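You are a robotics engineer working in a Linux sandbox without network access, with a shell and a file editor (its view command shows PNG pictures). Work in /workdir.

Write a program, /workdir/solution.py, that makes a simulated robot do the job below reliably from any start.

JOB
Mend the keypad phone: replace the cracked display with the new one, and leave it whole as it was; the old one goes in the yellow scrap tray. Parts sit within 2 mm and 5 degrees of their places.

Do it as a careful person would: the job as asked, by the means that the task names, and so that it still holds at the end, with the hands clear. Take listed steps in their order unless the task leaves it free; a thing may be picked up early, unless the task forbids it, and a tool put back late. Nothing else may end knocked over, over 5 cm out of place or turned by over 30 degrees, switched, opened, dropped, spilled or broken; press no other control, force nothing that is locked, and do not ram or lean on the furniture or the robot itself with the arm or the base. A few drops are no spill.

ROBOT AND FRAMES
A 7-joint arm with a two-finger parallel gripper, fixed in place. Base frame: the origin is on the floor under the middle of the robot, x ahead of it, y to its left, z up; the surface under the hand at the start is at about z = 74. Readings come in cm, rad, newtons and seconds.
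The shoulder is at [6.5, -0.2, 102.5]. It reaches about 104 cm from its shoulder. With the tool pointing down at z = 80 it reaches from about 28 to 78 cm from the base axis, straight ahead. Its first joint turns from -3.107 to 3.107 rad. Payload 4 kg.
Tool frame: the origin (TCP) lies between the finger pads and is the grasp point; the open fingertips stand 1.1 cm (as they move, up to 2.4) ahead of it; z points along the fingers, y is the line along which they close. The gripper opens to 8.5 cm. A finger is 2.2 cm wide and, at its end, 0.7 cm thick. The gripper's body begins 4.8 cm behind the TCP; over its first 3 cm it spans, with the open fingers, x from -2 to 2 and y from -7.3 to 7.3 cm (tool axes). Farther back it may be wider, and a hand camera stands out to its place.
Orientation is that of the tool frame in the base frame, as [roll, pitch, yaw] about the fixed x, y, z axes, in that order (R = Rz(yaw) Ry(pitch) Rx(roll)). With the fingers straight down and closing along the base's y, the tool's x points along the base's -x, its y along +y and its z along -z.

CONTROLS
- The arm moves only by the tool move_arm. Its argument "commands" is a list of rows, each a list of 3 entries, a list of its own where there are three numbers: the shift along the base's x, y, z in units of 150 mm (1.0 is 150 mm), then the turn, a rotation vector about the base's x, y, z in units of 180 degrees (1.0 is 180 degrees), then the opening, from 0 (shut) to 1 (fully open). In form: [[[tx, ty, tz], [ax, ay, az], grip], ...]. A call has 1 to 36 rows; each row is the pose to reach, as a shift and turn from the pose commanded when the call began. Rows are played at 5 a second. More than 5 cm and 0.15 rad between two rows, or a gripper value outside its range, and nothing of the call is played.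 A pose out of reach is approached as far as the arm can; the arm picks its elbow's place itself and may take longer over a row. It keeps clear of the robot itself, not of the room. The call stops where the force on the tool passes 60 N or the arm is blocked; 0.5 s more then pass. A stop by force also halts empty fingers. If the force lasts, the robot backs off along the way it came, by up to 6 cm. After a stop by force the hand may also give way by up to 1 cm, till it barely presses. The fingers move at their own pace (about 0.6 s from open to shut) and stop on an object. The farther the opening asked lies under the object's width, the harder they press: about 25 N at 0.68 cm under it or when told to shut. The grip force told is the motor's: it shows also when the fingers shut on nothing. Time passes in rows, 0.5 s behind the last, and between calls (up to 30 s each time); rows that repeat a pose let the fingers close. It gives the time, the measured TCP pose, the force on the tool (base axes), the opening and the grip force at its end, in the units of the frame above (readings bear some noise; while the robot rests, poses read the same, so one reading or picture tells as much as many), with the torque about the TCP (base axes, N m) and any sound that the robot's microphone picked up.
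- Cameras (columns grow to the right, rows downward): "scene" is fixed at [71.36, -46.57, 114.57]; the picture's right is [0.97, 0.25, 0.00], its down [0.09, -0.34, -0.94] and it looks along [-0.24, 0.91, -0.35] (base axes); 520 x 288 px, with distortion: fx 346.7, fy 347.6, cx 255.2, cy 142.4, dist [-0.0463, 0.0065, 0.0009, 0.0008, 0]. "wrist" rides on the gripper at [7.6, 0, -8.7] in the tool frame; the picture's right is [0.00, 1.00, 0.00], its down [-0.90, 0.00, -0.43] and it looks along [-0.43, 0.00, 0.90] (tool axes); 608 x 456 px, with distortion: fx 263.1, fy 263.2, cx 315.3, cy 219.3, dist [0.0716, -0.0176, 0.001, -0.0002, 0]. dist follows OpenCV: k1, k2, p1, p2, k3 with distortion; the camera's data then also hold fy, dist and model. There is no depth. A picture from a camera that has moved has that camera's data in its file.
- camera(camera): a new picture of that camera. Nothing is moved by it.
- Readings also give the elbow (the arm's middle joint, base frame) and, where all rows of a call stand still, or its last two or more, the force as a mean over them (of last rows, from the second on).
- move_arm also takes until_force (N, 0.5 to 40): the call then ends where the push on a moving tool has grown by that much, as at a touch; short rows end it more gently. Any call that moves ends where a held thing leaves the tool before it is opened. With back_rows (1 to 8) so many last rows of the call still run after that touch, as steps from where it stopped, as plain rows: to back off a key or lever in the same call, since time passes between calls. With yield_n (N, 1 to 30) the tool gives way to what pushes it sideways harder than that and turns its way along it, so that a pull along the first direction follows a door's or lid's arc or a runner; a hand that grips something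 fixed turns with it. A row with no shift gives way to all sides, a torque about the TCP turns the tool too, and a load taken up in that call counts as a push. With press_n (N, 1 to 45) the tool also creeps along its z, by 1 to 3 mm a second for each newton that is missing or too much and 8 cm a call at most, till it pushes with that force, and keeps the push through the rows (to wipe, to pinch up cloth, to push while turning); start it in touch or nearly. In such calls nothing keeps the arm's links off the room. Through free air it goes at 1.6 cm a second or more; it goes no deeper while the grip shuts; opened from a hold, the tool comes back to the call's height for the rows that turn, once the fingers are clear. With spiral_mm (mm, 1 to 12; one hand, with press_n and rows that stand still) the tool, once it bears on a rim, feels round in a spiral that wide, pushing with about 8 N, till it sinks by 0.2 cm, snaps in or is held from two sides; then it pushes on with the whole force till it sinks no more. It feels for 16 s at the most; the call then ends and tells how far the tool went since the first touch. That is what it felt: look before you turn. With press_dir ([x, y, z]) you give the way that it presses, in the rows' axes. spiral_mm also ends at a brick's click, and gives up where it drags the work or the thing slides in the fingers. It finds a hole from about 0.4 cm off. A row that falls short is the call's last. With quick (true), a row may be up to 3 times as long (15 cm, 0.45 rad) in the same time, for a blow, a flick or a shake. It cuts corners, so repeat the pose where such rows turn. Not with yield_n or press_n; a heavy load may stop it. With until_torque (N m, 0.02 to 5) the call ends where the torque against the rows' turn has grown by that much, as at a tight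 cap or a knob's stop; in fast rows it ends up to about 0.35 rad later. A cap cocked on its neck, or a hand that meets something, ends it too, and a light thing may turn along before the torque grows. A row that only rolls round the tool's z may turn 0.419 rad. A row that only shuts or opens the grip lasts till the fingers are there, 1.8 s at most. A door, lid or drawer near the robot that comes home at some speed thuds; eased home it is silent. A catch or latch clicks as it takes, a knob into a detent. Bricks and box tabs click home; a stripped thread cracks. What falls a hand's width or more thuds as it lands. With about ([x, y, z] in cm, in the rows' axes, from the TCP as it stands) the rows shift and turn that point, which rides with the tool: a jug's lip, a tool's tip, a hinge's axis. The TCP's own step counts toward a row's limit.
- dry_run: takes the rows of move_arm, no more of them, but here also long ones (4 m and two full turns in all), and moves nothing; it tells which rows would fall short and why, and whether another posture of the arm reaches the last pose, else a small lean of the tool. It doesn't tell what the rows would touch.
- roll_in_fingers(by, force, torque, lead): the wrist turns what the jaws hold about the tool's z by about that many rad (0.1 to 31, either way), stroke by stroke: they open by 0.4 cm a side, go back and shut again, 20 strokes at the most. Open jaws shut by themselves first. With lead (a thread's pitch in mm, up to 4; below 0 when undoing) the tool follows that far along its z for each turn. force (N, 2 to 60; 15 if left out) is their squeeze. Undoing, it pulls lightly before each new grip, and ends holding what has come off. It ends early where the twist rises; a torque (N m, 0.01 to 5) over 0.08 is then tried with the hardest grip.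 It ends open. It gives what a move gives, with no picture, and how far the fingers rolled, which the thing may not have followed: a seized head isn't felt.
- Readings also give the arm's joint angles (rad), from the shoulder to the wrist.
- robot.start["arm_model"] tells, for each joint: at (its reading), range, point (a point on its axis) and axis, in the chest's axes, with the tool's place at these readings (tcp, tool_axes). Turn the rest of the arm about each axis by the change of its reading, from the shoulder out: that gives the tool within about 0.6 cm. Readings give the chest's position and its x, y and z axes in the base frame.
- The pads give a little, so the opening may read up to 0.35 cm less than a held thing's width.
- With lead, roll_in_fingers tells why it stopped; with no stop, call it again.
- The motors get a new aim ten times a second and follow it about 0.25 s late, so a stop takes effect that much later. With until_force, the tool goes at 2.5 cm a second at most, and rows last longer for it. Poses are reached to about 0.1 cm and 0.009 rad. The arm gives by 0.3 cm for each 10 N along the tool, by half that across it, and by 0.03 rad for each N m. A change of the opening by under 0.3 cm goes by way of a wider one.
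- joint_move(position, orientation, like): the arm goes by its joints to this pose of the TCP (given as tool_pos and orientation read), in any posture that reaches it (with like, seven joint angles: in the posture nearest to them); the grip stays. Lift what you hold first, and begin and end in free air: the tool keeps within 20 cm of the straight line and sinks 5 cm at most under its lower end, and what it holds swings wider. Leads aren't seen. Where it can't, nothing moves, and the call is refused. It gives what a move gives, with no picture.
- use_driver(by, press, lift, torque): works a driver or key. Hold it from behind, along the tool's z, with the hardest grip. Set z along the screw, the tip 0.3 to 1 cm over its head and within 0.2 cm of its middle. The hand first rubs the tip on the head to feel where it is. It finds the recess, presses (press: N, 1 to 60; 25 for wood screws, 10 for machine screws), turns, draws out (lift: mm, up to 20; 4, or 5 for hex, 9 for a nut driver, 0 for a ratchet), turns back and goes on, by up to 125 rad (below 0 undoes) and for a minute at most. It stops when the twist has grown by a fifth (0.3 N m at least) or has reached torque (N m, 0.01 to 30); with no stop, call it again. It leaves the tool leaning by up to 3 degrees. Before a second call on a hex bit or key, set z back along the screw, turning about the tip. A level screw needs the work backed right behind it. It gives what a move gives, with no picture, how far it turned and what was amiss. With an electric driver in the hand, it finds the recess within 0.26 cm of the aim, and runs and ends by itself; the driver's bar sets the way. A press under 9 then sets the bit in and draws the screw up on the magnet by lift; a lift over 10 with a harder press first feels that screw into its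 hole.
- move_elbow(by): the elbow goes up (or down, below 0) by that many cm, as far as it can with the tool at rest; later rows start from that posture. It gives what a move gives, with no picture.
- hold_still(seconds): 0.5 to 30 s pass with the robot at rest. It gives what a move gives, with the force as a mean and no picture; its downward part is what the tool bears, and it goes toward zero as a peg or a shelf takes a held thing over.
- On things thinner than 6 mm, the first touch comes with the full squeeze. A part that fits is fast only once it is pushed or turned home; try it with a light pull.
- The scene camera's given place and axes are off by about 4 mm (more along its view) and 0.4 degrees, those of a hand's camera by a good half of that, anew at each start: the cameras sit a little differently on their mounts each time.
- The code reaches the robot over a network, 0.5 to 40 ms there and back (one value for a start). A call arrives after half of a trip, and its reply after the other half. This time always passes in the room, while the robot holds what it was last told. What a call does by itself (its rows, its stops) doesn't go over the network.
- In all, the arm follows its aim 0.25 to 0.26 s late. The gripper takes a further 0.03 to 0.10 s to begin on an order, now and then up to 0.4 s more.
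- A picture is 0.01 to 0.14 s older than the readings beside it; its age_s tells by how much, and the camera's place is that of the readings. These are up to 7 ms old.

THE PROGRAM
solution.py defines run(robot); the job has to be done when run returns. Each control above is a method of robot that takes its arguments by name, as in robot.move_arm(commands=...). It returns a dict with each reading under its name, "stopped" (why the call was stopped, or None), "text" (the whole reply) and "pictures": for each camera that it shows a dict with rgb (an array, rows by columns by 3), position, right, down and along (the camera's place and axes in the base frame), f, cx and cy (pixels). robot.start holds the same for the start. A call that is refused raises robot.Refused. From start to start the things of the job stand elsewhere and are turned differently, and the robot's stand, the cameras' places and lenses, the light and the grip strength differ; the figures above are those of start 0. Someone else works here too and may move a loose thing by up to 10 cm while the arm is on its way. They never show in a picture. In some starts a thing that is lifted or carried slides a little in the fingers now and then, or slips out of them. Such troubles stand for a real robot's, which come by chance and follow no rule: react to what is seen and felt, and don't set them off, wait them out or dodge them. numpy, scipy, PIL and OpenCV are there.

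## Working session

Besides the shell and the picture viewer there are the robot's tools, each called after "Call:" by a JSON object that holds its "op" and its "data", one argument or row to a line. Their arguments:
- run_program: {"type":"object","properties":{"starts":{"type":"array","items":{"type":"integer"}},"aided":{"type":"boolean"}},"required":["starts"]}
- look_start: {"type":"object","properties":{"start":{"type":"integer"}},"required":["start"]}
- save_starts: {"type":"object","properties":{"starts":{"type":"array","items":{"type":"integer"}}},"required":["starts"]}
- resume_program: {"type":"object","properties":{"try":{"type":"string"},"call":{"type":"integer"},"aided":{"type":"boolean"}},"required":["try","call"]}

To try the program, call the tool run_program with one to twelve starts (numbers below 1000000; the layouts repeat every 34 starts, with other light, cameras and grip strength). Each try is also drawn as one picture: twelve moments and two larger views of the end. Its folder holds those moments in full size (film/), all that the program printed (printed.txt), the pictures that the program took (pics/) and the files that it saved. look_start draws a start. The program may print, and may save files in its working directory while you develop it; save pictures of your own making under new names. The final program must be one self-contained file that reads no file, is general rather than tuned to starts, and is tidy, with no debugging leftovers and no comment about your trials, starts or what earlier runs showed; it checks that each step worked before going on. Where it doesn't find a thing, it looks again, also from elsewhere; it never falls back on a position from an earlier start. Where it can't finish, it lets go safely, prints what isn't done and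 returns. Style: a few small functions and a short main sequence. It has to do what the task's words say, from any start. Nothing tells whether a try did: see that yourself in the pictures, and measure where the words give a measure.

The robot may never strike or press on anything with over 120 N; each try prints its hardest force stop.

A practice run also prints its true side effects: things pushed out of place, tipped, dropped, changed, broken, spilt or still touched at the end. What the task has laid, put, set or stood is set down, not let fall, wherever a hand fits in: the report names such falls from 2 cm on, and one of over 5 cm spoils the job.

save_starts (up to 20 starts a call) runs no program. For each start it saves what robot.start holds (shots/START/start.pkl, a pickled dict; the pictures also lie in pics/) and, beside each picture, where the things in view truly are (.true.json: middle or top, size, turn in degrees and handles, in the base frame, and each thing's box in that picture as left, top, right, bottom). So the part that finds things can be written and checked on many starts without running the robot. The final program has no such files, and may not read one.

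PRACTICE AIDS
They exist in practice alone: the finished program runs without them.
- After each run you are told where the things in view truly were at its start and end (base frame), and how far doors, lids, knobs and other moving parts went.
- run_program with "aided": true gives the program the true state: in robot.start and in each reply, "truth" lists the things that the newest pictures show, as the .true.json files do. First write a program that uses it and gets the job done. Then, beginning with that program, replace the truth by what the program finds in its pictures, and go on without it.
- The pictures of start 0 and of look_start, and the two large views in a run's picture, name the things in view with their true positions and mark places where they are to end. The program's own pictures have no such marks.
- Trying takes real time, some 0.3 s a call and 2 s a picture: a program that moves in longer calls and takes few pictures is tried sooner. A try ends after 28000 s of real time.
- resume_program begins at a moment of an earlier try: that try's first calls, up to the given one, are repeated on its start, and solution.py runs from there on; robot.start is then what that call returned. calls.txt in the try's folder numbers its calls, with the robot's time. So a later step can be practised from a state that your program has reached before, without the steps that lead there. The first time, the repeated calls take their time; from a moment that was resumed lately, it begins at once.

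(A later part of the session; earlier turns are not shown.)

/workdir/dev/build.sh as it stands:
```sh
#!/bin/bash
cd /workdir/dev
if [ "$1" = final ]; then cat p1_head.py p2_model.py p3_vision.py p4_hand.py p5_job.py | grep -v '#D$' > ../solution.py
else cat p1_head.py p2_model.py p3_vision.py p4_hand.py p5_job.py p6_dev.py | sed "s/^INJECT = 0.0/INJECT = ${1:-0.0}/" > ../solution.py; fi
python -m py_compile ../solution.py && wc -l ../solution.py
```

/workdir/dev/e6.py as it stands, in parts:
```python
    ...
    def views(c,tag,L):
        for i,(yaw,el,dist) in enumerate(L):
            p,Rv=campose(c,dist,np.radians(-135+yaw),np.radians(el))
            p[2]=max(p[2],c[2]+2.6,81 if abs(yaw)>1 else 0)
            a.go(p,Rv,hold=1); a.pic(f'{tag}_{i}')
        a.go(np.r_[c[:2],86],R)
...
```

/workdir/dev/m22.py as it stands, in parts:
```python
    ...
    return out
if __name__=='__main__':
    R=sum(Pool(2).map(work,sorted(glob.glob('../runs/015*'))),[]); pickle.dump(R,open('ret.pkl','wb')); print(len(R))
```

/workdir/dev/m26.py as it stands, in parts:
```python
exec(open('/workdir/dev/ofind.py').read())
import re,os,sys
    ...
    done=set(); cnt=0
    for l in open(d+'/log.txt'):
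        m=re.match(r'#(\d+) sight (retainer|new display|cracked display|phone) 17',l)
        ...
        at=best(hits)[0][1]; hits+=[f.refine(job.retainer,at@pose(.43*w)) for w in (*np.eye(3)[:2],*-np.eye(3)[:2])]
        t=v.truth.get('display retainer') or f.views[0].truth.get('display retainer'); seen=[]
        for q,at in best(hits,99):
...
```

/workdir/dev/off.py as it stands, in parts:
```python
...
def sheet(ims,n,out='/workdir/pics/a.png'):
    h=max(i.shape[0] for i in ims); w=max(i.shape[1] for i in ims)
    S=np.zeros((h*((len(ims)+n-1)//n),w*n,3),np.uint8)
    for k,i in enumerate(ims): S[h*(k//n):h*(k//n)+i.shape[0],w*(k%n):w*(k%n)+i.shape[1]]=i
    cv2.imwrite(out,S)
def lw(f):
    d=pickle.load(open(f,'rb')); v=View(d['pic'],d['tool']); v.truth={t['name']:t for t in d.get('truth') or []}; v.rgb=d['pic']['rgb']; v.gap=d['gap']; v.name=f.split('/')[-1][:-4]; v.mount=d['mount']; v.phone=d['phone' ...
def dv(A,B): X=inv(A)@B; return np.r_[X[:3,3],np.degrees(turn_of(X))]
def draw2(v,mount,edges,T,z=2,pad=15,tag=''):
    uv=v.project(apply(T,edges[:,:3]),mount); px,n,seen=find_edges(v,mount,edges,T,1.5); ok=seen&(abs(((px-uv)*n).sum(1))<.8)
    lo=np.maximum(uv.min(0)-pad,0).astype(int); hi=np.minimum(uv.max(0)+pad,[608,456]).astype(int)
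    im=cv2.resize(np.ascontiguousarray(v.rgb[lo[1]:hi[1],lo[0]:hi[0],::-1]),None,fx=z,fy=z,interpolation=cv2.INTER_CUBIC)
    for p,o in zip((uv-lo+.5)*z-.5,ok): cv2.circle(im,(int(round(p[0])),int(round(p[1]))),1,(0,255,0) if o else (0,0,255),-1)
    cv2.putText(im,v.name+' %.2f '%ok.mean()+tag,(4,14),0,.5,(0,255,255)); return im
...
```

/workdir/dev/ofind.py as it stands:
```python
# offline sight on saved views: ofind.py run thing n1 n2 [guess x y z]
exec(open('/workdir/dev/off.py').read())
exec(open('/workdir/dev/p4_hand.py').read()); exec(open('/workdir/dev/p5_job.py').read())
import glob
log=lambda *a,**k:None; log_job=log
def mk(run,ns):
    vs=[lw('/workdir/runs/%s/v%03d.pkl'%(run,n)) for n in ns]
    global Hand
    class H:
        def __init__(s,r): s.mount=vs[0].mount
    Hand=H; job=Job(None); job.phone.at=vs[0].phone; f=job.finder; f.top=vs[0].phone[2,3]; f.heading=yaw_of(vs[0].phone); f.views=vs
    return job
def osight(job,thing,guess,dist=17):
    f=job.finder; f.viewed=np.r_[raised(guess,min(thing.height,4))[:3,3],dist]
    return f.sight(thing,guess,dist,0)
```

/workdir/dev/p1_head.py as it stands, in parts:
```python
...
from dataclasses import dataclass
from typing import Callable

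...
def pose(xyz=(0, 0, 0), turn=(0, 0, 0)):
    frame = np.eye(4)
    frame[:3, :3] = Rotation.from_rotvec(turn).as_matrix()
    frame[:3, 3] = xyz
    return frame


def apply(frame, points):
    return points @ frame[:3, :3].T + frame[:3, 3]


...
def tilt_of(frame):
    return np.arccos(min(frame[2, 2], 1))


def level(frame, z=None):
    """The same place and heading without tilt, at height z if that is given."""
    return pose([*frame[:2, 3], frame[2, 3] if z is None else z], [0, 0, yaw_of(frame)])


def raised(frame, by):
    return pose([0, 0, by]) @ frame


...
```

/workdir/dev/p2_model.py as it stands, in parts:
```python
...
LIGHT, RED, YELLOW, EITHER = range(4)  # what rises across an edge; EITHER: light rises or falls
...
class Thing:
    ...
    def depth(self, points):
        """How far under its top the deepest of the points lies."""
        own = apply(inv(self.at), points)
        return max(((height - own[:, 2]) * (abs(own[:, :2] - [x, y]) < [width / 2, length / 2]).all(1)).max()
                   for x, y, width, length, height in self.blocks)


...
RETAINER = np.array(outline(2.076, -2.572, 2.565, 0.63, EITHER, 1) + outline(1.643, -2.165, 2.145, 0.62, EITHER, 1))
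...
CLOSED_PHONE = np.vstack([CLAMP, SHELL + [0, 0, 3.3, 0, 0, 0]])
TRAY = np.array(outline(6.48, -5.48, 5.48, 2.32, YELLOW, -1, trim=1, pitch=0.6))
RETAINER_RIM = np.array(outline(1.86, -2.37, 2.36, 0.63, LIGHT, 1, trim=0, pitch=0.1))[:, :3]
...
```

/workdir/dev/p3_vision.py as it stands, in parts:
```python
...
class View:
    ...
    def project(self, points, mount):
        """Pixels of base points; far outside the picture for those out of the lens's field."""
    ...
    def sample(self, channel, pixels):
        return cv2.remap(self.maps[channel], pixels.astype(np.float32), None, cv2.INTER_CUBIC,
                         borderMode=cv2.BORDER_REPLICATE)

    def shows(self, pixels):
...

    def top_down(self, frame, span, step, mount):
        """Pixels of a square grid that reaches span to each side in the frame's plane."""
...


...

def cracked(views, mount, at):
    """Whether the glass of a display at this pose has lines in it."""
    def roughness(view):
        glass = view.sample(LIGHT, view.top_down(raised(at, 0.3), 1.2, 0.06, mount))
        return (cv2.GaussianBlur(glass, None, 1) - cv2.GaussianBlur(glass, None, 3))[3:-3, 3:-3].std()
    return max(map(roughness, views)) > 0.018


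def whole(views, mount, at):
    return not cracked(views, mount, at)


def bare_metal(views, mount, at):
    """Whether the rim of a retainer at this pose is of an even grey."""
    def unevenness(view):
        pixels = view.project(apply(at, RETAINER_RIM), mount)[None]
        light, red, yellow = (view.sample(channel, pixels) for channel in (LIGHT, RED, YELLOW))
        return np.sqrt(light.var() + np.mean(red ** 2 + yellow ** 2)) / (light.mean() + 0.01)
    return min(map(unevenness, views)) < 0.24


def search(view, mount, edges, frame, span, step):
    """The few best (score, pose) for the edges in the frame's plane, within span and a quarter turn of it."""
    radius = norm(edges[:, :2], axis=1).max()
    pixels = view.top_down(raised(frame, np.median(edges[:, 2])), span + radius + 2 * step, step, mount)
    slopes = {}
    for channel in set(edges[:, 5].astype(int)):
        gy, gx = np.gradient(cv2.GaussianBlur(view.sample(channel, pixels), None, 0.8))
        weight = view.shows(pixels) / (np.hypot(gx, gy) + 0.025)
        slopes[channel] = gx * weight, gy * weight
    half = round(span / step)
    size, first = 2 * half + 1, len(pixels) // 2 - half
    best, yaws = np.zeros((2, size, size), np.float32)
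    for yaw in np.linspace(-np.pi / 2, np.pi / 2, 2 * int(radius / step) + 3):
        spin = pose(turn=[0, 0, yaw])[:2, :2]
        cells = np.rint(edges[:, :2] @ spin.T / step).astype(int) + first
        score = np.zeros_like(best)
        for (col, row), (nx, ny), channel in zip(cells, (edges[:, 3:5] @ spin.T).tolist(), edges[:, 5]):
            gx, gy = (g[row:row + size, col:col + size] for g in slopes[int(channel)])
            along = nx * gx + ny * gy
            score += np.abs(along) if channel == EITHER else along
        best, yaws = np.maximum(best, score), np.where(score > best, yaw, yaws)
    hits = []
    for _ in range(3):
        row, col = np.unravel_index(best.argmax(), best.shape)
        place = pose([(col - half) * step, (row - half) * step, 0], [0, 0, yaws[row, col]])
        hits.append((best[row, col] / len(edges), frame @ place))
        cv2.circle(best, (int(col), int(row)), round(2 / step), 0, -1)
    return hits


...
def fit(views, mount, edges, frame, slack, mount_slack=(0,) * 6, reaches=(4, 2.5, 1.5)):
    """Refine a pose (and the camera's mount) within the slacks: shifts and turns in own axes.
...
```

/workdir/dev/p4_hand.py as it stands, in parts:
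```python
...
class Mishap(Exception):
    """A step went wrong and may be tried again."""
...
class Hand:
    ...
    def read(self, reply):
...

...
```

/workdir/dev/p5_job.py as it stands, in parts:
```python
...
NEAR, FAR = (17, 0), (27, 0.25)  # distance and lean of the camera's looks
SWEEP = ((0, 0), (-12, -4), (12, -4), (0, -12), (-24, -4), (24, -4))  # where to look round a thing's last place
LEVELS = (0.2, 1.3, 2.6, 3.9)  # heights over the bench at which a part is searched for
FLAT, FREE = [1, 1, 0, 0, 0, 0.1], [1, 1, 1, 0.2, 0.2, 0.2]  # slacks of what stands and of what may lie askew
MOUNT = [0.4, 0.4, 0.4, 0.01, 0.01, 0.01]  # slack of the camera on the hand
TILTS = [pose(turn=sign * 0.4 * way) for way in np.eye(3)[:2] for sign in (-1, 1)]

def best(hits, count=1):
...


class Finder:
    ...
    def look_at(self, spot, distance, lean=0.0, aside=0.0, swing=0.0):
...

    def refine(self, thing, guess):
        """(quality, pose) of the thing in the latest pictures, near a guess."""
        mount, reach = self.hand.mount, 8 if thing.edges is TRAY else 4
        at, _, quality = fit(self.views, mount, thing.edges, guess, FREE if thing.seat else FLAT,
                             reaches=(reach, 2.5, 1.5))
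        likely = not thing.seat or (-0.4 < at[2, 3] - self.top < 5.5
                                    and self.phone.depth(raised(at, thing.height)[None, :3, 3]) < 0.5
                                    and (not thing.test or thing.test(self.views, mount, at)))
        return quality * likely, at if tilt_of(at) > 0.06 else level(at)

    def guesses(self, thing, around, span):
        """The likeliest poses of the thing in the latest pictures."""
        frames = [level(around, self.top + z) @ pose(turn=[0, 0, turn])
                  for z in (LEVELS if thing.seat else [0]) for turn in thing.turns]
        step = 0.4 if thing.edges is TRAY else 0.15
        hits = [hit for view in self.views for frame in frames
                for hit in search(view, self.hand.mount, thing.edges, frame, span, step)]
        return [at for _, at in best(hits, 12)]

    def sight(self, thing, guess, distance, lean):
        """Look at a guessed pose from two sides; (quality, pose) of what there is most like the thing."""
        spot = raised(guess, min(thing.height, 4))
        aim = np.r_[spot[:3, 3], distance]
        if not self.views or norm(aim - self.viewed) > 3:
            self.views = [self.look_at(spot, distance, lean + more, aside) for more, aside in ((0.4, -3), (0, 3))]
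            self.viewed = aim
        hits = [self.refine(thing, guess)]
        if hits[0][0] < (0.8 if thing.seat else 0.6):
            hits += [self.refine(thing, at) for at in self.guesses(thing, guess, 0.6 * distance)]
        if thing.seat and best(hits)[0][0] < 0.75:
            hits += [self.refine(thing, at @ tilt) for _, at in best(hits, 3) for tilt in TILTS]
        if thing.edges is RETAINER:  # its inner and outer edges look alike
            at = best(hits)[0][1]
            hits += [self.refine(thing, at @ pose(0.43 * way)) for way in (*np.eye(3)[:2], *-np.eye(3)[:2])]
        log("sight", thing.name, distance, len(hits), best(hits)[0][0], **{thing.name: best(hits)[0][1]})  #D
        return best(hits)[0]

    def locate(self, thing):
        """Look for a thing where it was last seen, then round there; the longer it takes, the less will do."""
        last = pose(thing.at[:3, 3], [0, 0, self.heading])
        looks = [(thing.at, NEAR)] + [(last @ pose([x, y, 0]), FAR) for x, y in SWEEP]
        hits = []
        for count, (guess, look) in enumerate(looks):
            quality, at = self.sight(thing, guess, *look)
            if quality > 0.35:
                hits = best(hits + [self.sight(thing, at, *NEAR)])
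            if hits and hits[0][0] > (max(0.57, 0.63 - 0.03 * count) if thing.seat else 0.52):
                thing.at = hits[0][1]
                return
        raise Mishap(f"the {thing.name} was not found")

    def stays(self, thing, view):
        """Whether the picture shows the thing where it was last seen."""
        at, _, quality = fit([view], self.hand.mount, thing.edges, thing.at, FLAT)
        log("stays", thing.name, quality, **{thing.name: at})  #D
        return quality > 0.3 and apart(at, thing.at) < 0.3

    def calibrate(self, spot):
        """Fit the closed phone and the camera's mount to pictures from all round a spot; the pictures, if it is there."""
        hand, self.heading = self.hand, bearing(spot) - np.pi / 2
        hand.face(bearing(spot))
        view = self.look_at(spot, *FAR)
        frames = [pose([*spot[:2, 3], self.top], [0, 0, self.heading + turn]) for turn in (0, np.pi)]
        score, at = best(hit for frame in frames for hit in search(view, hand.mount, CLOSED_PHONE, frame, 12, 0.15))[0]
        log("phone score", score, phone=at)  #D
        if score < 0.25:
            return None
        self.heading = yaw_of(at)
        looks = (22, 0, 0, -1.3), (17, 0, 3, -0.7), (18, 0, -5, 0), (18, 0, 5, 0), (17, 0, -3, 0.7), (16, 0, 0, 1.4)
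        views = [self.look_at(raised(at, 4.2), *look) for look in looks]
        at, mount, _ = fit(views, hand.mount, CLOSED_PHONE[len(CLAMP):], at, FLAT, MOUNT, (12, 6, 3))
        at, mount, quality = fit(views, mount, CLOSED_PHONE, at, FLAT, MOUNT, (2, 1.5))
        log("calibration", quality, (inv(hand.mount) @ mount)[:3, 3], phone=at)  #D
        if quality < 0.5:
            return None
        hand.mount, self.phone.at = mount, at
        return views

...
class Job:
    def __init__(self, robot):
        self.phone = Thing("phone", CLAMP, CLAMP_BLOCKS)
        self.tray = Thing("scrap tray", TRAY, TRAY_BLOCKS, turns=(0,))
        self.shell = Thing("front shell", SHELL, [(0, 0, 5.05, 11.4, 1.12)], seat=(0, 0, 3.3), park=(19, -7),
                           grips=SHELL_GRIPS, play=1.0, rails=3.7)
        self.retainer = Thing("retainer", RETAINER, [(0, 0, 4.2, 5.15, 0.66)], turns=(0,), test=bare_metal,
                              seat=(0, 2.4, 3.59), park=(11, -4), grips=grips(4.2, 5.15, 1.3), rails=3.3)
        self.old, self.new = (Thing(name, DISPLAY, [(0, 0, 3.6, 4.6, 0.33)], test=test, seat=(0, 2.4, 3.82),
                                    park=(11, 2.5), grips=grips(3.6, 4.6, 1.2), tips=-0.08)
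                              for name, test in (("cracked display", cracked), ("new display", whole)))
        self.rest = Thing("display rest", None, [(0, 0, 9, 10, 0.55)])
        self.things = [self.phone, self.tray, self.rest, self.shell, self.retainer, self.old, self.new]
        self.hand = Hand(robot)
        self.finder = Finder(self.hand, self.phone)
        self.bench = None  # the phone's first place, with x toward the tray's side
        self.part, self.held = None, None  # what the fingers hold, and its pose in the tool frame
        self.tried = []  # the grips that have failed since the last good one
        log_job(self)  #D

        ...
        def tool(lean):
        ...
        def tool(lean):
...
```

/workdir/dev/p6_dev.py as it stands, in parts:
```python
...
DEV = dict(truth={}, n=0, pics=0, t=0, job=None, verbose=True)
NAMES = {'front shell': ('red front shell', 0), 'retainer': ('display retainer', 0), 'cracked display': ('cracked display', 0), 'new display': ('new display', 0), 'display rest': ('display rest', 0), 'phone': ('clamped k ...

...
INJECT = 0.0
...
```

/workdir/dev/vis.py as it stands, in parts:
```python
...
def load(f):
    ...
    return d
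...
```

```bash
cd /workdir/dev; cat > m27.py <<'EOF'
exec(open('/workdir/dev/off.py').read())
R=pickle.load(open('ret0.pkl','rb'))+pickle.load(open('ret1.pkl','rb'))
rows=[]
for run,ns,q,at,true,tilt in R:
    vs=[lw('/workdir/runs/%s/v%03d.pkl'%(run,n)) for n in ns]; F=[]
    for v in vs:
        px=v.project(apply(at,RETAINER_RIM),v.mount)[None]
        l,r,y=(v.sample(c,px)[0] for c in (LIGHT,RED,YELLOW))
        col=np.hypot(r,y)/(l+.02)
        F.append([np.sqrt(l.var()+np.mean(r**2+y**2))/(l.mean()+.01), np.sqrt(np.mean(r**2+y**2))/(l.mean()+.01), np.percentile(col,92), l.std()/l.mean()])
    rows.append((true,q,*np.min(F,0),*dv(vs[0].phone,at)[:3],tilt or 0,run,ns[1]))
T=np.array([r[1:10] for r in rows if r[0]]); Fa=np.array([r[1:10] for r in rows if not r[0]])
print(len(T),len(Fa))
print('true pct',np.percentile(T[:,:5],[0,2,10,50,90,98,100],axis=0))
print('false pct',np.percentile(Fa[:,:5],[0,2,10,50,90,98,100],axis=0))
print('true low q or high colour'); [print(np.array(r[1:10]),r[10:]) for r in rows if r[0] and (r[1]<.75 or r[2]>.22)]
print('false with q>.55 & little colour'); [print(np.array(r[1:10]),r[10:]) for r in sorted(rows,key=lambda r:r[4]) if not r[0] and r[1]>.55 and r[4]<.3]
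EOF
python m27.py | cut -c1-130 | head -80
```

```text
127 367
true pct [[0.459 0.079 0.008 0.018 0.058]
 [0.49  0.091 0.01  0.019 0.071]
 [0.669 0.099 0.015 0.029 0.081]
 [0.96  0.142 0.027 0.043 0.132]
 [1.    0.41  0.127 0.907 0.257]
 [1.    0.576 0.287 1.172 0.429]
 [1.    0.948 0.935 1.211 0.563]]
false pct [[0.451 0.116 0.015 0.029 0.08 ]
 [0.46  0.182 0.036 0.056 0.11 ]
 [0.489 0.293 0.064 0.109 0.177]
 [0.604 0.523 0.227 0.498 0.33 ]
 [0.725 0.926 0.886 1.127 0.556]
 [0.768 1.046 0.999 1.228 0.639]
 [0.831 1.177 1.172 1.3   0.782]]
true low q or high colour
[0.666 0.422 0.221 1.169 0.206 0.029 2.386 3.556 0.   ] ('016_start15', 85)
[ 0.703  0.478  0.239  1.211  0.23  -0.026  2.405  3.622  0.   ] ('016_start15', 125)
[0.695 0.468 0.233 1.193 0.218 0.02  2.39  3.566 0.   ] ('016_start15', 166)
[0.701 0.424 0.233 1.175 0.205 0.027 2.399 3.613 0.   ] ('016_start15', 202)
[0.703 0.428 0.218 1.155 0.202 0.003 2.387 3.597 0.   ] ('016_start15', 241)
[0.683 0.409 0.219 1.146 0.2   0.001 2.405 3.553 0.   ] ('016_start15', 281)
[ 0.702  0.409  0.219  1.146  0.207 -0.001  2.407  3.572  0.   ] ('016_start15', 323)
[0.675 0.411 0.22  1.141 0.205 0.005 2.38  3.554 0.   ] ('016_start15', 364)
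[ 0.684  0.453  0.108  0.792  0.297  6.459  2.578  1.392 27.   ] ('016_start23', 136)
[ 0.556  0.599  0.24   1.117  0.481  6.377  2.493  0.632 27.   ] ('016_start23', 148)
[ 0.613  0.567  0.338  1.108  0.382  6.428  2.709  1.329 27.   ] ('016_start23', 160)
[ 0.678  0.555  0.155  1.078  0.546  6.427  2.504  0.51  27.   ] ('016_start23', 172)
[ 0.725  0.195  0.014  0.032  0.196 11.074 -4.077  0.042  0.   ] ('017_start29', 147)
[0.55  0.948 0.935 1.079 0.163 0.078 2.636 4.002 0.   ] ('017_start32', 382)
[ 0.563  0.301  0.037  0.066  0.302  5.919 -1.044  0.273 29.   ] ('018_start40', 98)
[ 0.459  0.248  0.032  0.048  0.249  5.922 -1.11   0.327 29.   ] ('018_start40', 116)
[ 0.49   0.257  0.038  0.05   0.258  5.904 -1.086  0.4   29.   ] ('018_start40', 137)
[ 0.671  0.362  0.024  0.031  0.347  6.325  0.609  0.378 28.   ] ('018_start42', 299)
[ 0.59   0.246  0.017  0.028  0.248  5.978  0.448  0.372 28.   ] ('018_start42', 305)
[ 0.716  0.555  0.062  0.107  0.563  8.06   3.022 -0.006  0.   ] ('018_start44', 125)
[ 0.692  0.256  0.023  0.035  0.258  6.407 -0.751  0.439 27.   ] ('018_start46', 124)
[ 0.643  0.201  0.024  0.034  0.202  6.389 -0.712  0.55  27.   ] ('018_start46', 130)
[ 0.635  0.255  0.028  0.032  0.258  6.424 -0.846  0.317 27.   ] ('018_start46', 136)
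[ 0.519  0.168  0.026  0.037  0.167  6.003 -0.828  1.568 33.   ] ('018_start46', 169)
[ 0.49   0.315  0.026  0.037  0.32   5.847 -0.943  1.388 33.   ] ('018_start46', 181)
[ 0.48   0.15   0.035  0.044  0.148  7.676 -0.793  0.037  0.   ] ('018_start46', 250)
[ 0.704  0.585  0.342  1.101  0.348 14.668  0.708  0.308  0.   ] ('016_start20', 167)
[  0.748   0.159   0.05    0.103   0.132  14.911   1.038  -0.09  180.   ] ('016_start26', 280)
[ 1.     0.251  0.032  0.059  0.254  4.546 -0.101  1.447  0.   ] ('018_start41', 223)
[ 1.     0.254  0.033  0.066  0.257  4.534 -0.094  1.374  0.   ] ('018_start41', 279)
[ 1.     0.256  0.034  0.076  0.259  4.561 -0.078  1.406  0.   ] ('018_start41', 335)
[ 0.684  0.167  0.03   0.041  0.167 10.999 -3.855  0.015  0.   ] ('018_start43', 152)
[ 0.779  0.242  0.014  0.042  0.244 10.942 -3.874  0.037  0.   ] ('018_start45', 183)
false with q>.55 & little colour
[ 0.617  0.345  0.042  0.048  0.348  6.064 -0.244  2.541 29.   ] ('018_start40', 104)
[  0.628   0.422   0.113   0.056   0.407 -13.069  -3.334   0.963   0.   ] ('017_start35', 161)
[  0.68    0.291   0.031   0.057   0.296 -12.722   7.617   1.208   0.   ] ('017_start33', 155)
[ 0.556  0.163  0.032  0.066  0.158 12.096 -3.006  2.062  0.   ] ('017_start15', 105)
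[ 0.556  0.219  0.041  0.076  0.213 10.314 -3.122  2.274  0.   ] ('018_start47', 172)
[  0.602   0.38    0.076   0.084   0.373 -14.949  -9.854   0.983   0.   ] ('017_start32', 159)
[  0.661   0.34    0.073   0.088   0.224 -16.604   3.85    1.324   0.   ] ('017_start15', 159)
[ 0.567  0.479  0.036  0.092  0.488  0.176 -1.959  4.075  0.   ] ('017_start30', 281)
[  0.668   0.309   0.051   0.095   0.247 -15.875  -9.606  -0.062   0.   ] ('017_start39', 165)
[ 0.553  0.449  0.043  0.097  0.458 11.146 -2.331  1.03   0.   ] ('018_start43', 152)
[ 0.581  0.385  0.035  0.097  0.386 11.376 -2.861  1.171  0.   ] ('017_start34', 206)
[  0.658   0.372   0.047   0.097   0.377 -16.611  -8.307   0.445   0.   ] ('018_start42', 190)
[  0.662   0.262   0.07    0.099   0.236 -19.964   3.654   1.068   0.   ] ('017_start38', 153)
[  0.69    0.25    0.077   0.1     0.239 -12.622   3.094   1.1     0.   ] ('018_start45', 229)
[  0.648   0.304   0.072   0.105   0.244 -19.719   3.839   0.494   0.   ] ('017_start38', 159)
[ 0.596  0.571  0.037  0.107  0.546 -0.004 -2.017  4.017  0.   ] ('017_start29', 82)
[  0.72    0.299   0.063   0.11    0.287 -12.893  -3.497  -0.123   0.   ] ('017_start35', 168)
[  0.62    0.302   0.043   0.114   0.267 -12.111  -3.161   0.252   0.   ] ('017_start30', 162)
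[  0.645   0.242   0.085   0.117   0.231 -14.933  -9.705   1.325   0.   ] ('017_start32', 165)
[  0.635   0.313   0.075   0.118   0.31  -17.811  -9.184   1.134   0.   ] ('018_start44', 165)
[  0.627   0.343   0.056   0.12    0.326 -14.847  -2.399   0.448   0.   ] ('018_start47', 218)
[  0.75    0.383   0.055   0.121   0.357 -14.535  -0.061   0.173   0.   ] ('017_start34', 147)
[ 0.657  0.647  0.038  0.125  0.646  0.02  -1.92   4.021  0.   ] ('018_start43', 76)
[  0.595   0.277   0.079   0.131   0.269 -15.719  -3.917   1.28    0.   ] ('017_start36', 159)
[ 0.74   0.495  0.075  0.138  0.422 -0.004 -2.617  3.651  0.   ] ('017_start27', 142)
[  0.656   0.346   0.078   0.14    0.343 -20.005   7.644   0.057   0.   ] ('017_start37', 159)
[ 0.729  0.351  0.069  0.141  0.352 -7.071  1.582  0.1    0.   ] ('017_start34', 173)
[ 0.662  0.396  0.102  0.141  0.392 -0.107  2.374  3.692  0.   ] ('017_start38', 118)
[ 0.715  0.598  0.099  0.147  0.593  0.007 -2.099  3.712  0.   ] ('018_start44', 303)
[  0.61    0.349   0.119   0.148   0.217 -20.425   7.625   0.068   0.   ] ('017_start37', 153)
```

```bash
cd /workdir/dev; python - <<'EOF'
def sub(f, a, b, n=1):
    s=open(f).read(); assert s.count(a)>=1, (f,a); open(f,'w').write(s.replace(a,b,n))
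f='p5_job.py'
sub(f,'''        likely = not thing.seat or (-0.4 < at[2, 3] - self.top < 5.5
                                    and self.phone.depth(raised(at, thing.height)[None, :3, 3]) < 0.5
                                    and (not thing.test or thing.test(self.views, mount, at)))
        return quality * likely, at if tilt_of(at) > 0.06 else level(at)
''','''        buried = thing.seat and self.phone.depth(raised(at, thing.height)[None, :3, 3]) > 0.5
        unlike = thing.test and not thing.test(self.views, mount, at, quality)
        if buried or unlike or not -0.4 < at[2, 3] - self.top < 5.5:
            quality = 0
        return quality, at if tilt_of(at) > 0.06 else level(at)
''')
f='p3_vision.py'
sub(f,'def cracked(views, mount, at):','def cracked(views, mount, at, _):')
sub(f,'''def whole(views, mount, at):
    return not cracked(views, mount, at)''','''def whole(*sighting):
    return not cracked(*sighting)''')
sub(f,'''def bare_metal(views, mount, at):
    """Whether the rim of a retainer at this pose is of an even grey."""''','''def bare_metal(views, mount, at, quality):
    """Whether a retainer at this pose fits beyond doubt or has a rim of an even grey."""''')
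sub(f,'return min(map(unevenness, views)) < 0.24','return quality > 0.88 or min(map(unevenness, views)) < 0.24')
EOF
cat > m28.py <<'EOF'
exec(open('/workdir/dev/ofind.py').read())
import re,time
TN={'front shell':('shell','red front shell'),'retainer':('retainer','display retainer'),'cracked display':('old','cracked display'),'new display':('new','new display')}
cases=[]
for d in sorted(glob.glob('/workdir/runs/01[6-9]_*')+glob.glob('/workdir/runs/02*')):
    run=d.split('/')[-1]; ns=sorted(int(f[-7:-4]) for f in glob.glob(d+'/v*.pkl')); want=None; done=set()
    for l in open(d+'/log.txt'):
        m=re.match(r'#(\d+) INJECT (\D+) \[(.*?)\] .*tilt (\d+)',l)
        if m: want=(m[2],np.array(m[3].split(),float)) if 8<int(m[4])<60 else None; cnt=0
        m=re.match(r'#(\d+) sight (\D+) 17',l)
        if m and want and m[2]==want[0] and cnt<2 and m[1] not in done and not l.strip().endswith('tilt 0'):
            cnt+=1; done.add(m[1]); k=ns.index(int(m[1])); cases.append((run,ns[k-1:k+1],*want))
def evaluate(verbose=True):
  ok=0
  for run,ns,name,xy in cases:
    job=mk(run,ns); th=getattr(job,TN[name][0]); t=job.finder.views[1].truth.get(TN[name][1]) or job.finder.views[0].truth.get(TN[name][1])
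    t0=time.time(); q,at=osight(job,th,job.phone.at@pose([*xy,4.9]))
    e=norm(apply(at,np.array([0,0,th.height/2]))-t['centre']); dt=np.degrees(tilt_of(at))-t['tilt']; good=e<.35 and abs(dt)<5; ok+=good
    if verbose and (not good or q<.7): print(run,ns[1],name,'tilt',t['tilt'],'q %.2f err %.2f dtilt %.0f time %.1f'%(q,e,dt,time.time()-t0))
  print(ok,'of',len(cases))
if __name__=='__main__': evaluate()
EOF
python m28.py
```

```text
016_start20 155 cracked display tilt 26 q 0.61 err 0.33 dtilt -22 time 1.8
016_start23 136 retainer tilt 27 q 0.00 err 4.53 dtilt -23 time 2.2
016_start23 148 retainer tilt 27 q 0.00 err 4.32 dtilt -27 time 2.1
018_start40 98 retainer tilt 29 q 0.51 err 0.77 dtilt -25 time 2.3
018_start40 104 retainer tilt 29 q 0.37 err 7.28 dtilt -23 time 2.2
018_start40 368 retainer tilt 44 q 0.00 err 2.29 dtilt -38 time 2.2
018_start40 386 retainer tilt 44 q 0.00 err 2.36 dtilt -33 time 2.2
018_start42 299 retainer tilt 28 q 0.54 err 0.52 dtilt -19 time 2.2
018_start42 305 retainer tilt 28 q 0.00 err 4.66 dtilt -23 time 2.2
018_start43 304 retainer tilt 44 q 0.00 err 3.07 dtilt -38 time 2.2
018_start43 328 retainer tilt 44 q 0.00 err 3.17 dtilt -39 time 2.2
18 of 29
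```

```bash
cd /workdir/dev; python - <<'EOF'
def sub(f, a, b, n=1):
    s=open(f).read(); assert s.count(a)>=1, (f,a); open(f,'w').write(s.replace(a,b,n))
f='p5_job.py'
s=open(f).read()
a=s.index('    def guesses('); b=s.index('    def sight(')
s=s[:a]+'''    def guesses(self, thing, spots, tilts, span):
        """The likeliest poses of the thing in the latest pictures, at these tilts and within span of these spots."""
        frames = [pose([*spot[:2, 3], self.top + z], [0, 0, self.heading]) @ pose(turn=tilt) @ pose(turn=[0, 0, turn])
                  for spot in spots for z in (LEVELS if thing.seat else [0]) for tilt in tilts for turn in thing.turns]
        step = 0.4 if thing.edges is TRAY else 0.15
        hits = [hit for view in self.views for frame in frames
                for hit in search(view, self.hand.mount, thing.edges, frame, span, step)]
        return [at for _, at in best(hits, 12)]

'''+s[b:]
open(f,'w').write(s)
sub(f,'''            hits += [self.refine(thing, at) for at in self.guesses(thing, guess, 0.6 * distance)]
        if thing.seat and best(hits)[0][0] < 0.75:
            hits += [self.refine(thing, at @ tilt) for _, at in best(hits, 3) for tilt in TILTS]
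''','''            spots = self.guesses(thing, [guess], [(0, 0, 0)], 0.6 * distance)
            hits += [self.refine(thing, at) for at in spots]
            if thing.seat and best(hits)[0][0] < 0.75:
                hits += [self.refine(thing, at) for at in self.guesses(thing, SP(guess,spots), TILTS, SPAN)]
''')
sub(f,'TILTS = [pose(turn=sign * 0.4 * way) for way in np.eye(3)[:2] for sign in (-1, 1)]','TILTS = ((0, 0.45, 0), (0, -0.45, 0), (0, 0.8, 0), (0, -0.8, 0), (0.45, 0, 0), (-0.45, 0, 0))  # of a leaning part')
EOF
cat > m29.py <<'EOF'
__name__='x'
exec(open('/workdir/dev/m28.py').read())
if sys.argv[1]=='0': SP=lambda g,s:[g]; SPAN=3
else: SP=lambda g,s:s[:1]; SPAN=2
evaluate()
EOF
export OMP_NUM_THREADS=1; python m29.py 0 > /tmp/a0 & python m29.py 1 > /tmp/a1; wait; cat /tmp/a0 /tmp/a1
```

```text
016_start20 149 cracked display tilt 26 q 0.65 err 0.35 dtilt -16 time 3.7
016_start20 155 cracked display tilt 26 q 0.61 err 0.33 dtilt -22 time 3.6
018_start40 98 retainer tilt 29 q 0.53 err 1.40 dtilt 19 time 4.0
018_start40 104 retainer tilt 29 q 0.37 err 7.28 dtilt -23 time 4.1
018_start40 368 retainer tilt 44 q 0.62 err 0.80 dtilt 3 time 4.1
018_start40 386 retainer tilt 44 q 0.00 err 2.36 dtilt -33 time 4.0
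018_start42 305 retainer tilt 28 q 0.00 err 4.66 dtilt -23 time 4.0
018_start43 304 retainer tilt 44 q 0.00 err 3.07 dtilt -38 time 3.9
018_start43 328 retainer tilt 44 q 0.66 err 0.89 dtilt -9 time 3.9
018_start46 130 retainer tilt 27 q 0.62 err 0.50 dtilt -2 time 4.2
19 of 29
016_start23 136 retainer tilt 27 q 0.92 err 0.20 dtilt -7 time 3.9
016_start23 148 retainer tilt 27 q 0.00 err 4.32 dtilt -27 time 4.0
018_start40 98 retainer tilt 29 q 0.51 err 0.77 dtilt -25 time 4.0
018_start40 104 retainer tilt 29 q 0.61 err 0.23 dtilt -8 time 4.0
018_start40 368 retainer tilt 44 q 0.00 err 2.29 dtilt -38 time 4.0
018_start40 386 retainer tilt 44 q 0.00 err 2.36 dtilt -33 time 3.9
018_start42 299 retainer tilt 28 q 0.54 err 0.52 dtilt -19 time 3.8
018_start43 304 retainer tilt 44 q 0.00 err 3.07 dtilt -38 time 3.9
018_start43 328 retainer tilt 44 q 0.00 err 3.17 dtilt -39 time 3.8
018_start46 130 retainer tilt 27 q 0.65 err 0.21 dtilt -8 time 4.0
19 of 29
```

```bash
cd /workdir/dev; cat > m30.py <<'EOF'
__name__='x'
exec(open('/workdir/dev/m28.py').read())
ims=[]
for run,ns,name,xy in cases:
    if name!='retainer': continue
    job=mk(run,ns); th=job.retainer; f=job.finder; t=f.views[1].truth.get(TN[name][1]) or f.views[0].truth.get(TN[name][1])
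    T=pose(t['centre'],[0,0,f.heading])@pose(turn=[0,np.radians(t['tilt']),0])@pose([0,0,-.33])
    at,_,q=fit(f.views,f.hand.mount,RETAINER,T,FREE)
    sc=max(h[0] for v in f.views for h in search(v,f.hand.mount,RETAINER,T,.6,.15))
    sl=best(h for v in f.views for z in LEVELS for h in search(v,f.hand.mount,RETAINER,pose([*T[:2,3],f.top+z],[0,0,f.heading]),8,.15))
    print(run,ns,t['tilt'],'q %.2f'%q,dv(T,at).round(1),'score %.2f level %.2f'%(sc,sl[0][0]),dv(T,sl[0][1])[:3].round(1), bare_metal(f.views,f.hand.mount,at,0))
    if t['tilt']>20 and len(ims)<12 and q<.95: ims+=[draw2(v,f.hand.mount,RETAINER,at,z=2,tag=run[-2:]) for v in f.views]
sheet(ims,6)
EOF
python m30.py
```

```text
016_start23 [133, 136] 27 q 1.00 [-0.  -0.   0.   0.2  0.2  0.3] score 0.89 level 0.82 [ 0.6 -0.1 -0.5] True
016_start23 [145, 148] 27 q 0.92 [-0.1 -0.   0.   0.3  0.1  0.3] score 0.77 level 0.77 [-6.  -0.1 -1.2] False
016_start26 [98, 101] 9 q 0.92 [-0.   0.  -0.   0.  -0.5  0.1] score 0.81 level 0.79 [-0.  0.  0.] True
018_start40 [95, 98] 29 q 0.98 [-0.   0.  -0.1  0.2 -0.1  0.1] score 0.89 level 0.80 [ 0.4 -0.1 -0.7] True
018_start40 [101, 104] 29 q 0.98 [-0.   0.  -0.   0.4  0.2  0.1] score 0.88 level 0.81 [ 0.4 -0.3 -0.7] True
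018_start40 [365, 368] 44 q 0.71 [ 0.   0.  -0.  -0.2 -0.6  0.1] score 0.76 level 0.73 [-2.8  1.2 -1.3] True
018_start40 [383, 386] 44 q 0.70 [-0.  -0.  -0.1 -0.5  0.1 -0.1] score 0.75 level 0.74 [-2.   1.2 -2.3] True
018_start42 [296, 299] 28 q 0.97 [-0.  -0.  -0.1  0.2  0.   0.1] score 0.86 level 0.80 [-6.   1.8 -1.4] True
018_start42 [302, 305] 28 q 0.97 [-0.  -0.  -0.   0.3  0.4  0. ] score 0.89 level 0.82 [ 0.4 -0.3 -0.7] True
018_start43 [301, 304] 44 q 0.98 [-0.  -0.  -0.1  0.8  0.6 -0.9] score 0.75 level 0.72 [-2.   0.6 -2.3] True
018_start43 [325, 328] 44 q 0.98 [-0.  -0.  -0.   0.9 -0.1 -0.7] score 0.79 level 0.71 [-2.1  0.4 -2.4] True
018_start44 [256, 259] 11 q 0.99 [-0.1 -0.  -0.  -0.2 -0.4  0.6] score 0.90 level 0.86 [-0.   0.   0.1] True
018_start46 [121, 124] 27 q 1.00 [ 0.   0.  -0.   0.3  1.  -0.2] score 0.90 level 0.85 [ 0.5 -0.1 -0.7] True
018_start46 [127, 130] 27 q 1.00 [ 0.1  0.  -0.   0.2  0.8 -0.1] score 0.89 level 0.82 [ 0.5 -0.3 -0.7] True
```

View /workdir/pics/a.png

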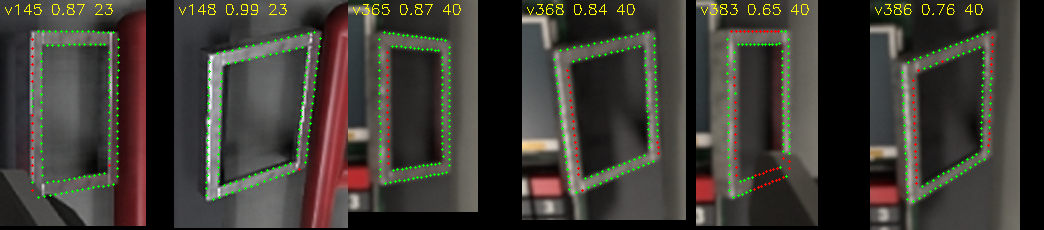

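```bash
cd /workdir/dev; cp p3_vision.py p5_job.py bak/; python - <<'EOF'
def sub(f, a, b, n=1):
    s=open(f).read(); assert s.count(a)>=1, (f,a); open(f,'w').write(s.replace(a,b,n))
f='p3_vision.py'
s=open(f).read()
a=s.index('def search('); b=s.index('    half = round(span / step)')
s=s[:a]+'''def slopes(views, mount, channel, frame, span, step):
    """A channel's slopes along x and y of the frame's plane: at most 1, and averaged over the views."""
    total, count = 0, 0
    for view in views:
        pixels = view.top_down(frame, span, step, mount)
        gy, gx = np.gradient(cv2.GaussianBlur(view.sample(channel, pixels), None, 0.8))
        total += np.array([gx, gy]) * view.shows(pixels) / (np.hypot(gx, gy) + 0.025)
        count += view.shows(pixels).astype(np.float32)
    return total / np.maximum(count, 1)


def search(views, mount, edges, frame, span, step):
    """The few best (score, pose) for the edges in the frame's plane, within span and a quarter turn of it."""
    radius, plane = norm(edges[:, :2], axis=1).max(), raised(frame, np.median(edges[:, 2]))
    maps = {channel: slopes(views, mount, int(channel), plane, span + radius + 2 * step, step)
            for channel in set(edges[:, 5])}
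'''+s[b:]
s=s.replace("size, first = 2 * half + 1, len(pixels) // 2 - half","size, first = 2 * half + 1, maps[edges[0, 5]].shape[1] // 2 - half")
s=s.replace("gx, gy = (g[row:row + size, col:col + size] for g in slopes[int(channel)])","gx, gy = maps[channel][:, row:row + size, col:col + size]")
s=s.replace("raised(frame, np.median(edges[:, 2]))","frame @ pose([0, 0, np.median(edges[:, 2])])")
open(f,'w').write(s)
f='p5_job.py'
sub(f,'''        hits = [hit for view in self.views for frame in frames
                for hit in search(view, self.hand.mount, thing.edges, frame, span, step)]''','''        hits = [hit for frame in frames for hit in search(self.views, self.hand.mount, thing.edges, frame, span, step)]''')
sub(f,'search(view, hand.mount, CLOSED_PHONE','search([view], hand.mount, CLOSED_PHONE')
sub(f,'LEVELS = (0.2, 1.3, 2.6, 3.9)','LEVELS = np.arange(0, 4.3, 0.42)')
EOF
export OMP_NUM_THREADS=1; python m29.py 0 > /tmp/a0 & python m29.py 1 > /tmp/a1; wait; cat /tmp/a0 /tmp/a1
```

```text
016_start20 149 cracked display tilt 26 q 0.71 err 0.35 dtilt -16 time 5.2
016_start20 155 cracked display tilt 26 q 0.61 err 0.32 dtilt -21 time 4.9
016_start20 257 new display tilt 15 q 0.69 err 0.21 dtilt -3 time 5.0
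018_start42 299 retainer tilt 28 q 0.82 err 0.15 dtilt -9 time 1.9
018_start43 304 retainer tilt 44 q 0.79 err 0.35 dtilt -9 time 4.9
018_start43 328 retainer tilt 44 q 0.65 err 0.30 dtilt 1 time 4.9
25 of 29
016_start20 155 cracked display tilt 26 q 0.61 err 0.32 dtilt -21 time 4.6
016_start23 136 retainer tilt 27 q 0.00 err 4.53 dtilt -23 time 4.8
016_start23 148 retainer tilt 27 q 0.00 err 4.32 dtilt -27 time 4.7
018_start40 98 retainer tilt 29 q 0.65 err 0.18 dtilt -11 time 4.6
018_start40 104 retainer tilt 29 q 0.59 err 0.32 dtilt -10 time 4.6
018_start40 368 retainer tilt 44 q 0.00 err 2.29 dtilt -38 time 4.8
018_start40 386 retainer tilt 44 q 0.52 err 3.40 dtilt -17 time 4.8
018_start42 299 retainer tilt 28 q 0.82 err 0.15 dtilt -9 time 1.8
018_start42 305 retainer tilt 28 q 0.67 err 0.43 dtilt -12 time 4.8
018_start43 304 retainer tilt 44 q 0.00 err 3.07 dtilt -38 time 4.8
018_start43 328 retainer tilt 44 q 0.44 err 0.41 dtilt -28 time 4.7
018_start46 124 retainer tilt 27 q 0.66 err 0.57 dtilt -10 time 5.0
018_start46 130 retainer tilt 27 q 0.64 err 0.23 dtilt -9 time 4.8
16 of 29
```

```bash
cd /workdir/dev; python - <<'EOF'
def sub(f, a, b, n=1):
    s=open(f).read(); assert s.count(a)>=1, (f,a); open(f,'w').write(s.replace(a,b,n))
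f='p5_job.py'
s=open(f).read()
a=s.index('    def guesses('); b=s.index('        log("sight"')
s=s[:a]+'''    def guesses(self, thing, around, span, tilts=((0, 0, 0),)):
        """The likeliest poses of the thing in the latest pictures, within span of a place and at these tilts."""
        frames = [pose([*around[:2, 3], self.top + z], [0, 0, self.heading]) @ pose(turn=tilt) @ pose(turn=[0, 0, turn])
                  for z in (LEVELS if thing.seat else [0]) for tilt in tilts for turn in thing.turns]
        step = 0.4 if thing.edges is TRAY else 0.15
        hits = [hit for frame in frames for hit in search(self.views, self.hand.mount, thing.edges, frame, span, step)]
        return [at for _, at in best(hits, 15)]

    def sight(self, thing, guess, distance, lean):
        """Look at a guessed pose from two sides; (quality, pose) of what there is most like the thing."""
        spot = raised(guess, min(thing.height, 4))
        aim = np.r_[spot[:3, 3], distance]
        if not self.views or norm(aim - self.viewed) > 3:
            self.views = [self.look_at(spot, distance, lean + more, aside) for more, aside in ((0.4, -3), (0, 3))]
            self.viewed = aim
        hits = [self.refine(thing, guess)]
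        if hits[0][0] < (0.8 if thing.seat else 0.6):
            hits += [self.refine(thing, at) for at in self.guesses(thing, guess, 0.6 * distance)]
        if thing.seat and best(hits)[0][0] < 0.75:
            hits += [self.refine(thing, at) for at in self.guesses(thing, guess, 3.5, TILTS)]
        if thing.seat and best(hits)[0][0] < 0.95:
            hits += [self.refine(thing, best(hits)[0][1] @ nudge) for nudge in NUDGES]
'''+s[b:]
open(f,'w').write(s)
sub(f,'''# of a leaning part
''','''# of a leaning part
NUDGES = [nudge for way in (*np.eye(3)[:2], *-np.eye(3)[:2])  # out of a fit that has mistaken some of the edges
          for nudge in (pose(0.43 * way), pose(turn=0.25 * way))]
''')
EOF
python m28.py
```

```text
018_start42 299 retainer tilt 28 q 0.83 err 0.15 dtilt -9 time 2.3
018_start43 304 retainer tilt 44 q 0.79 err 0.35 dtilt -9 time 5.8
27 of 29
```

```bash
cd /workdir/dev; cat > m31.py <<'EOF'
exec(open('/workdir/dev/ofind.py').read())
import re,os,sys,time,random
TN={'shell':'red front shell','retainer':'display retainer','old':'cracked display','new':'new display'}
random.seed(int(sys.argv[1])); pairs=[]
for d in sorted(glob.glob('/workdir/runs/01[78]_*')):
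    run=d.split('/')[-1]; ns=sorted(int(f[-7:-4]) for f in glob.glob(d+'/v*.pkl'))
    for n in {int(m[1]) for l in open(d+'/log.txt') if (m:=re.match(r'#(\d+) sight \D+ 17',l))}:
        k=ns.index(n); pairs.append((run,ns[k-1:k+1]))
t0=time.time(); N=0; Q={k:[] for k in TN}
while time.time()-t0<520:
    run,ns=random.choice(pairs); job=mk(run,ns); f=job.finder; v=f.views[1]
    cam=v.tool@v.mount; g=pose(cam[:3,3]+17*cam[:3,2],[0,0,f.heading])@pose([-3,0,0])
    key=random.choice(['retainer','retainer','old','new','new','shell']); th=getattr(job,key)
    t=v.truth.get(TN[key]) or f.views[0].truth.get(TN[key])
    if t and norm(np.array(t['centre'][:2])-g[:2,3])<14: continue
    q,at=osight(job,th,g)
    if t and norm(at[:2,3]-t['centre'][:2])<1.5: continue
    Q[key].append(q)
    if q>.52: print(run,ns,key,'%.2f'%q,dv(job.phone.at,at).round(1),flush=True)
print({k:(len(v),np.round(np.percentile(v,[50,90,100]),2)) for k,v in Q.items()})
EOF
export OMP_NUM_THREADS=1; python m31.py 0 > /tmp/a0 & python m31.py 1 > /tmp/a1; wait; cat /tmp/a0 /tmp/a1 | cut -c1-200
```

```text
017_start29 [186, 190] old 0.55 [-13.6  -1.3   2.9   0.    0.   21.8]
017_start36 [196, 199] old 0.57 [   0.6   -1.9    4.4   28.2  -19.9 -173.8]
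018_start46 [310, 313] retainer 0.60 [-15.5   4.8   1.6   0.    0.   19.1]
017_start37 [314, 317] old 0.55 [ -0.6  -3.4   4.4  14.7  -2.8 178.3]
018_start42 [214, 217] old 0.62 [-9.7  1.8  1.3 -0.1  9.6  4.1]
018_start46 [605, 608] retainer 0.56 [-15.2   5.    2.2   0.7  -5.7  19. ]
018_start47 [243, 246] old 0.57 [-14.   -1.9   1.5 -13.3 -19.4 126.4]
{'shell': (15, array([0.31, 0.35, 0.43])), 'retainer': (17, array([0.2 , 0.53, 0.6 ])), 'old': (16, array([0.46, 0.57, 0.62])), 'new': (16, array([0.11, 0.35, 0.36]))}
017_start33 [185, 188] old 0.54 [ -1.   -1.9   4.5  29.1  26.9 172.5]
018_start45 [702, 705] old 0.60 [-12.6   3.1  -0.  -28.9  -6.7   5. ]
017_start27 [145, 148] retainer 0.77 [-13.9   2.3   0.5   1.5  -5.8   0. ]
017_start32 [162, 165] retainer 0.54 [-14.8 -10.   -0.   26.6   1.1 -19.3]
017_start15 [150, 153] old 0.56 [ -0.   -1.7   4.1   6.4 -23.3 -86.4]
018_start41 [149, 153] old 0.52 [-15.7  -2.9   1.4   0.7   5.3  10.5]
017_start38 [144, 147] old 0.54 [ -0.1  -1.7   5.  -11.8  -8.2 -90.5]
018_start46 [391, 394] retainer 0.57 [-15.2   4.6   1.   28.9 -16.3  16.7]
018_start47 [237, 240] old 0.59 [-8.7  1.8  0.6  4.8 27.9 64. ]
018_start44 [168, 171] retainer 0.71 [-17.8  -9.8   1.5   4.   -9.5   3.6]
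017_start34 [138, 141] old 0.55 [ -0.1  -1.2   4.8   0.    0.  -89.4]
{'shell': (13, array([0.28, 0.39, 0.41])), 'retainer': (18, array([0.39, 0.61, 0.77])), 'old': (16, array([0.48, 0.57, 0.6 ])), 'new': (20, array([0.25, 0.36, 0.42]))}
```

```bash
cd /workdir/dev; python - <<'EOF'
import glob,re,collections,numpy as np
Q=collections.defaultdict(list)
for f in glob.glob('/workdir/runs/01[4578]*/log.txt'):
    for l in open(f):
        m=re.match(r'#\d+ sight (\D+) 17 \d+ (\S+) ',l)
        if m:
            n=[np.array(x.split(),float) for x in re.findall(r'\[([-\d. e]+)\]',l)]
            if len(n)>2 and abs(n[2]).max()<.3: Q[m[1]].append(float(m[2]))
for k,v in Q.items(): print(k,len(v),np.round(np.percentile(v,[0,1,3,10,50]),2))
EOF
```

```text
front shell 262 [0.85 0.9  0.91 0.92 0.97]
phone 628 [0.59 0.67 0.68 0.71 0.75]
retainer 283 [0.64 0.68 0.74 0.82 0.96]
scrap tray 160 [0.61 0.62 0.67 0.78 0.86]
cracked display 146 [0.68 0.69 0.7  0.97 1.  ]
new display 171 [0.65 0.69 0.71 0.82 1.  ]
```

```bash
cd /workdir/dev; python - <<'EOF'
def sub(f, a, b, n=1):
    s=open(f).read(); assert s.count(a)>=1, (f,a); open(f,'w').write(s.replace(a,b,n))
f='p5_job.py'
sub(f,'def sight(self, thing, guess, distance, lean):','def sight(self, thing, guess, distance, lean, swing=0.0):')
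sub(f,'aim = np.r_[spot[:3, 3], distance]','aim = np.r_[spot[:3, 3], distance, 10 * swing]')
sub(f,'self.views = [self.look_at(spot, distance, lean + more, aside) for more, aside in ((0.4, -3), (0, 3))]','self.views = [self.look_at(spot, distance, lean + more, aside, swing) for more, aside in STEREO]')
sub(f,'SWEEP = (','STEREO = ((0.4, -3), (0, 3))  # further lean and sidestep of the two pictures of a look\nSWEEP = (')
s=open(f).read()
a=s.index('    def locate('); b=s.index('    def stays(')
s=s[:a]+'''    def locate(self, thing):
        """Look for a thing where it was last seen, then round there and from other sides."""
        last = pose(thing.at[:3, 3], [0, 0, self.heading])
        looks = [(thing.at, NEAR)] + [(last @ pose([x, y, 0]), FAR) for x, y in SWEEP]
        for (guess, look), swing in zip(looks, cycle((0, 0.6, -0.6))):
            quality, at = self.sight(thing, guess, *look)
            if quality > 0.35:
                quality, at = self.sight(thing, at, *NEAR, swing)
            if quality > (0.62 if thing.seat else 0.52):
                thing.at = at
                return
        raise Mishap(f"the {thing.name} was not found")

'''+s[b:]
open(f,'w').write(s)
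sub('p1_head.py','from typing import','from itertools import cycle\nfrom typing import')
sub('ofind.py',"[:3,3],dist]","[:3,3],dist,0]")
EOF
bash build.sh 0.45
```

```text
923 ../solution.py
```

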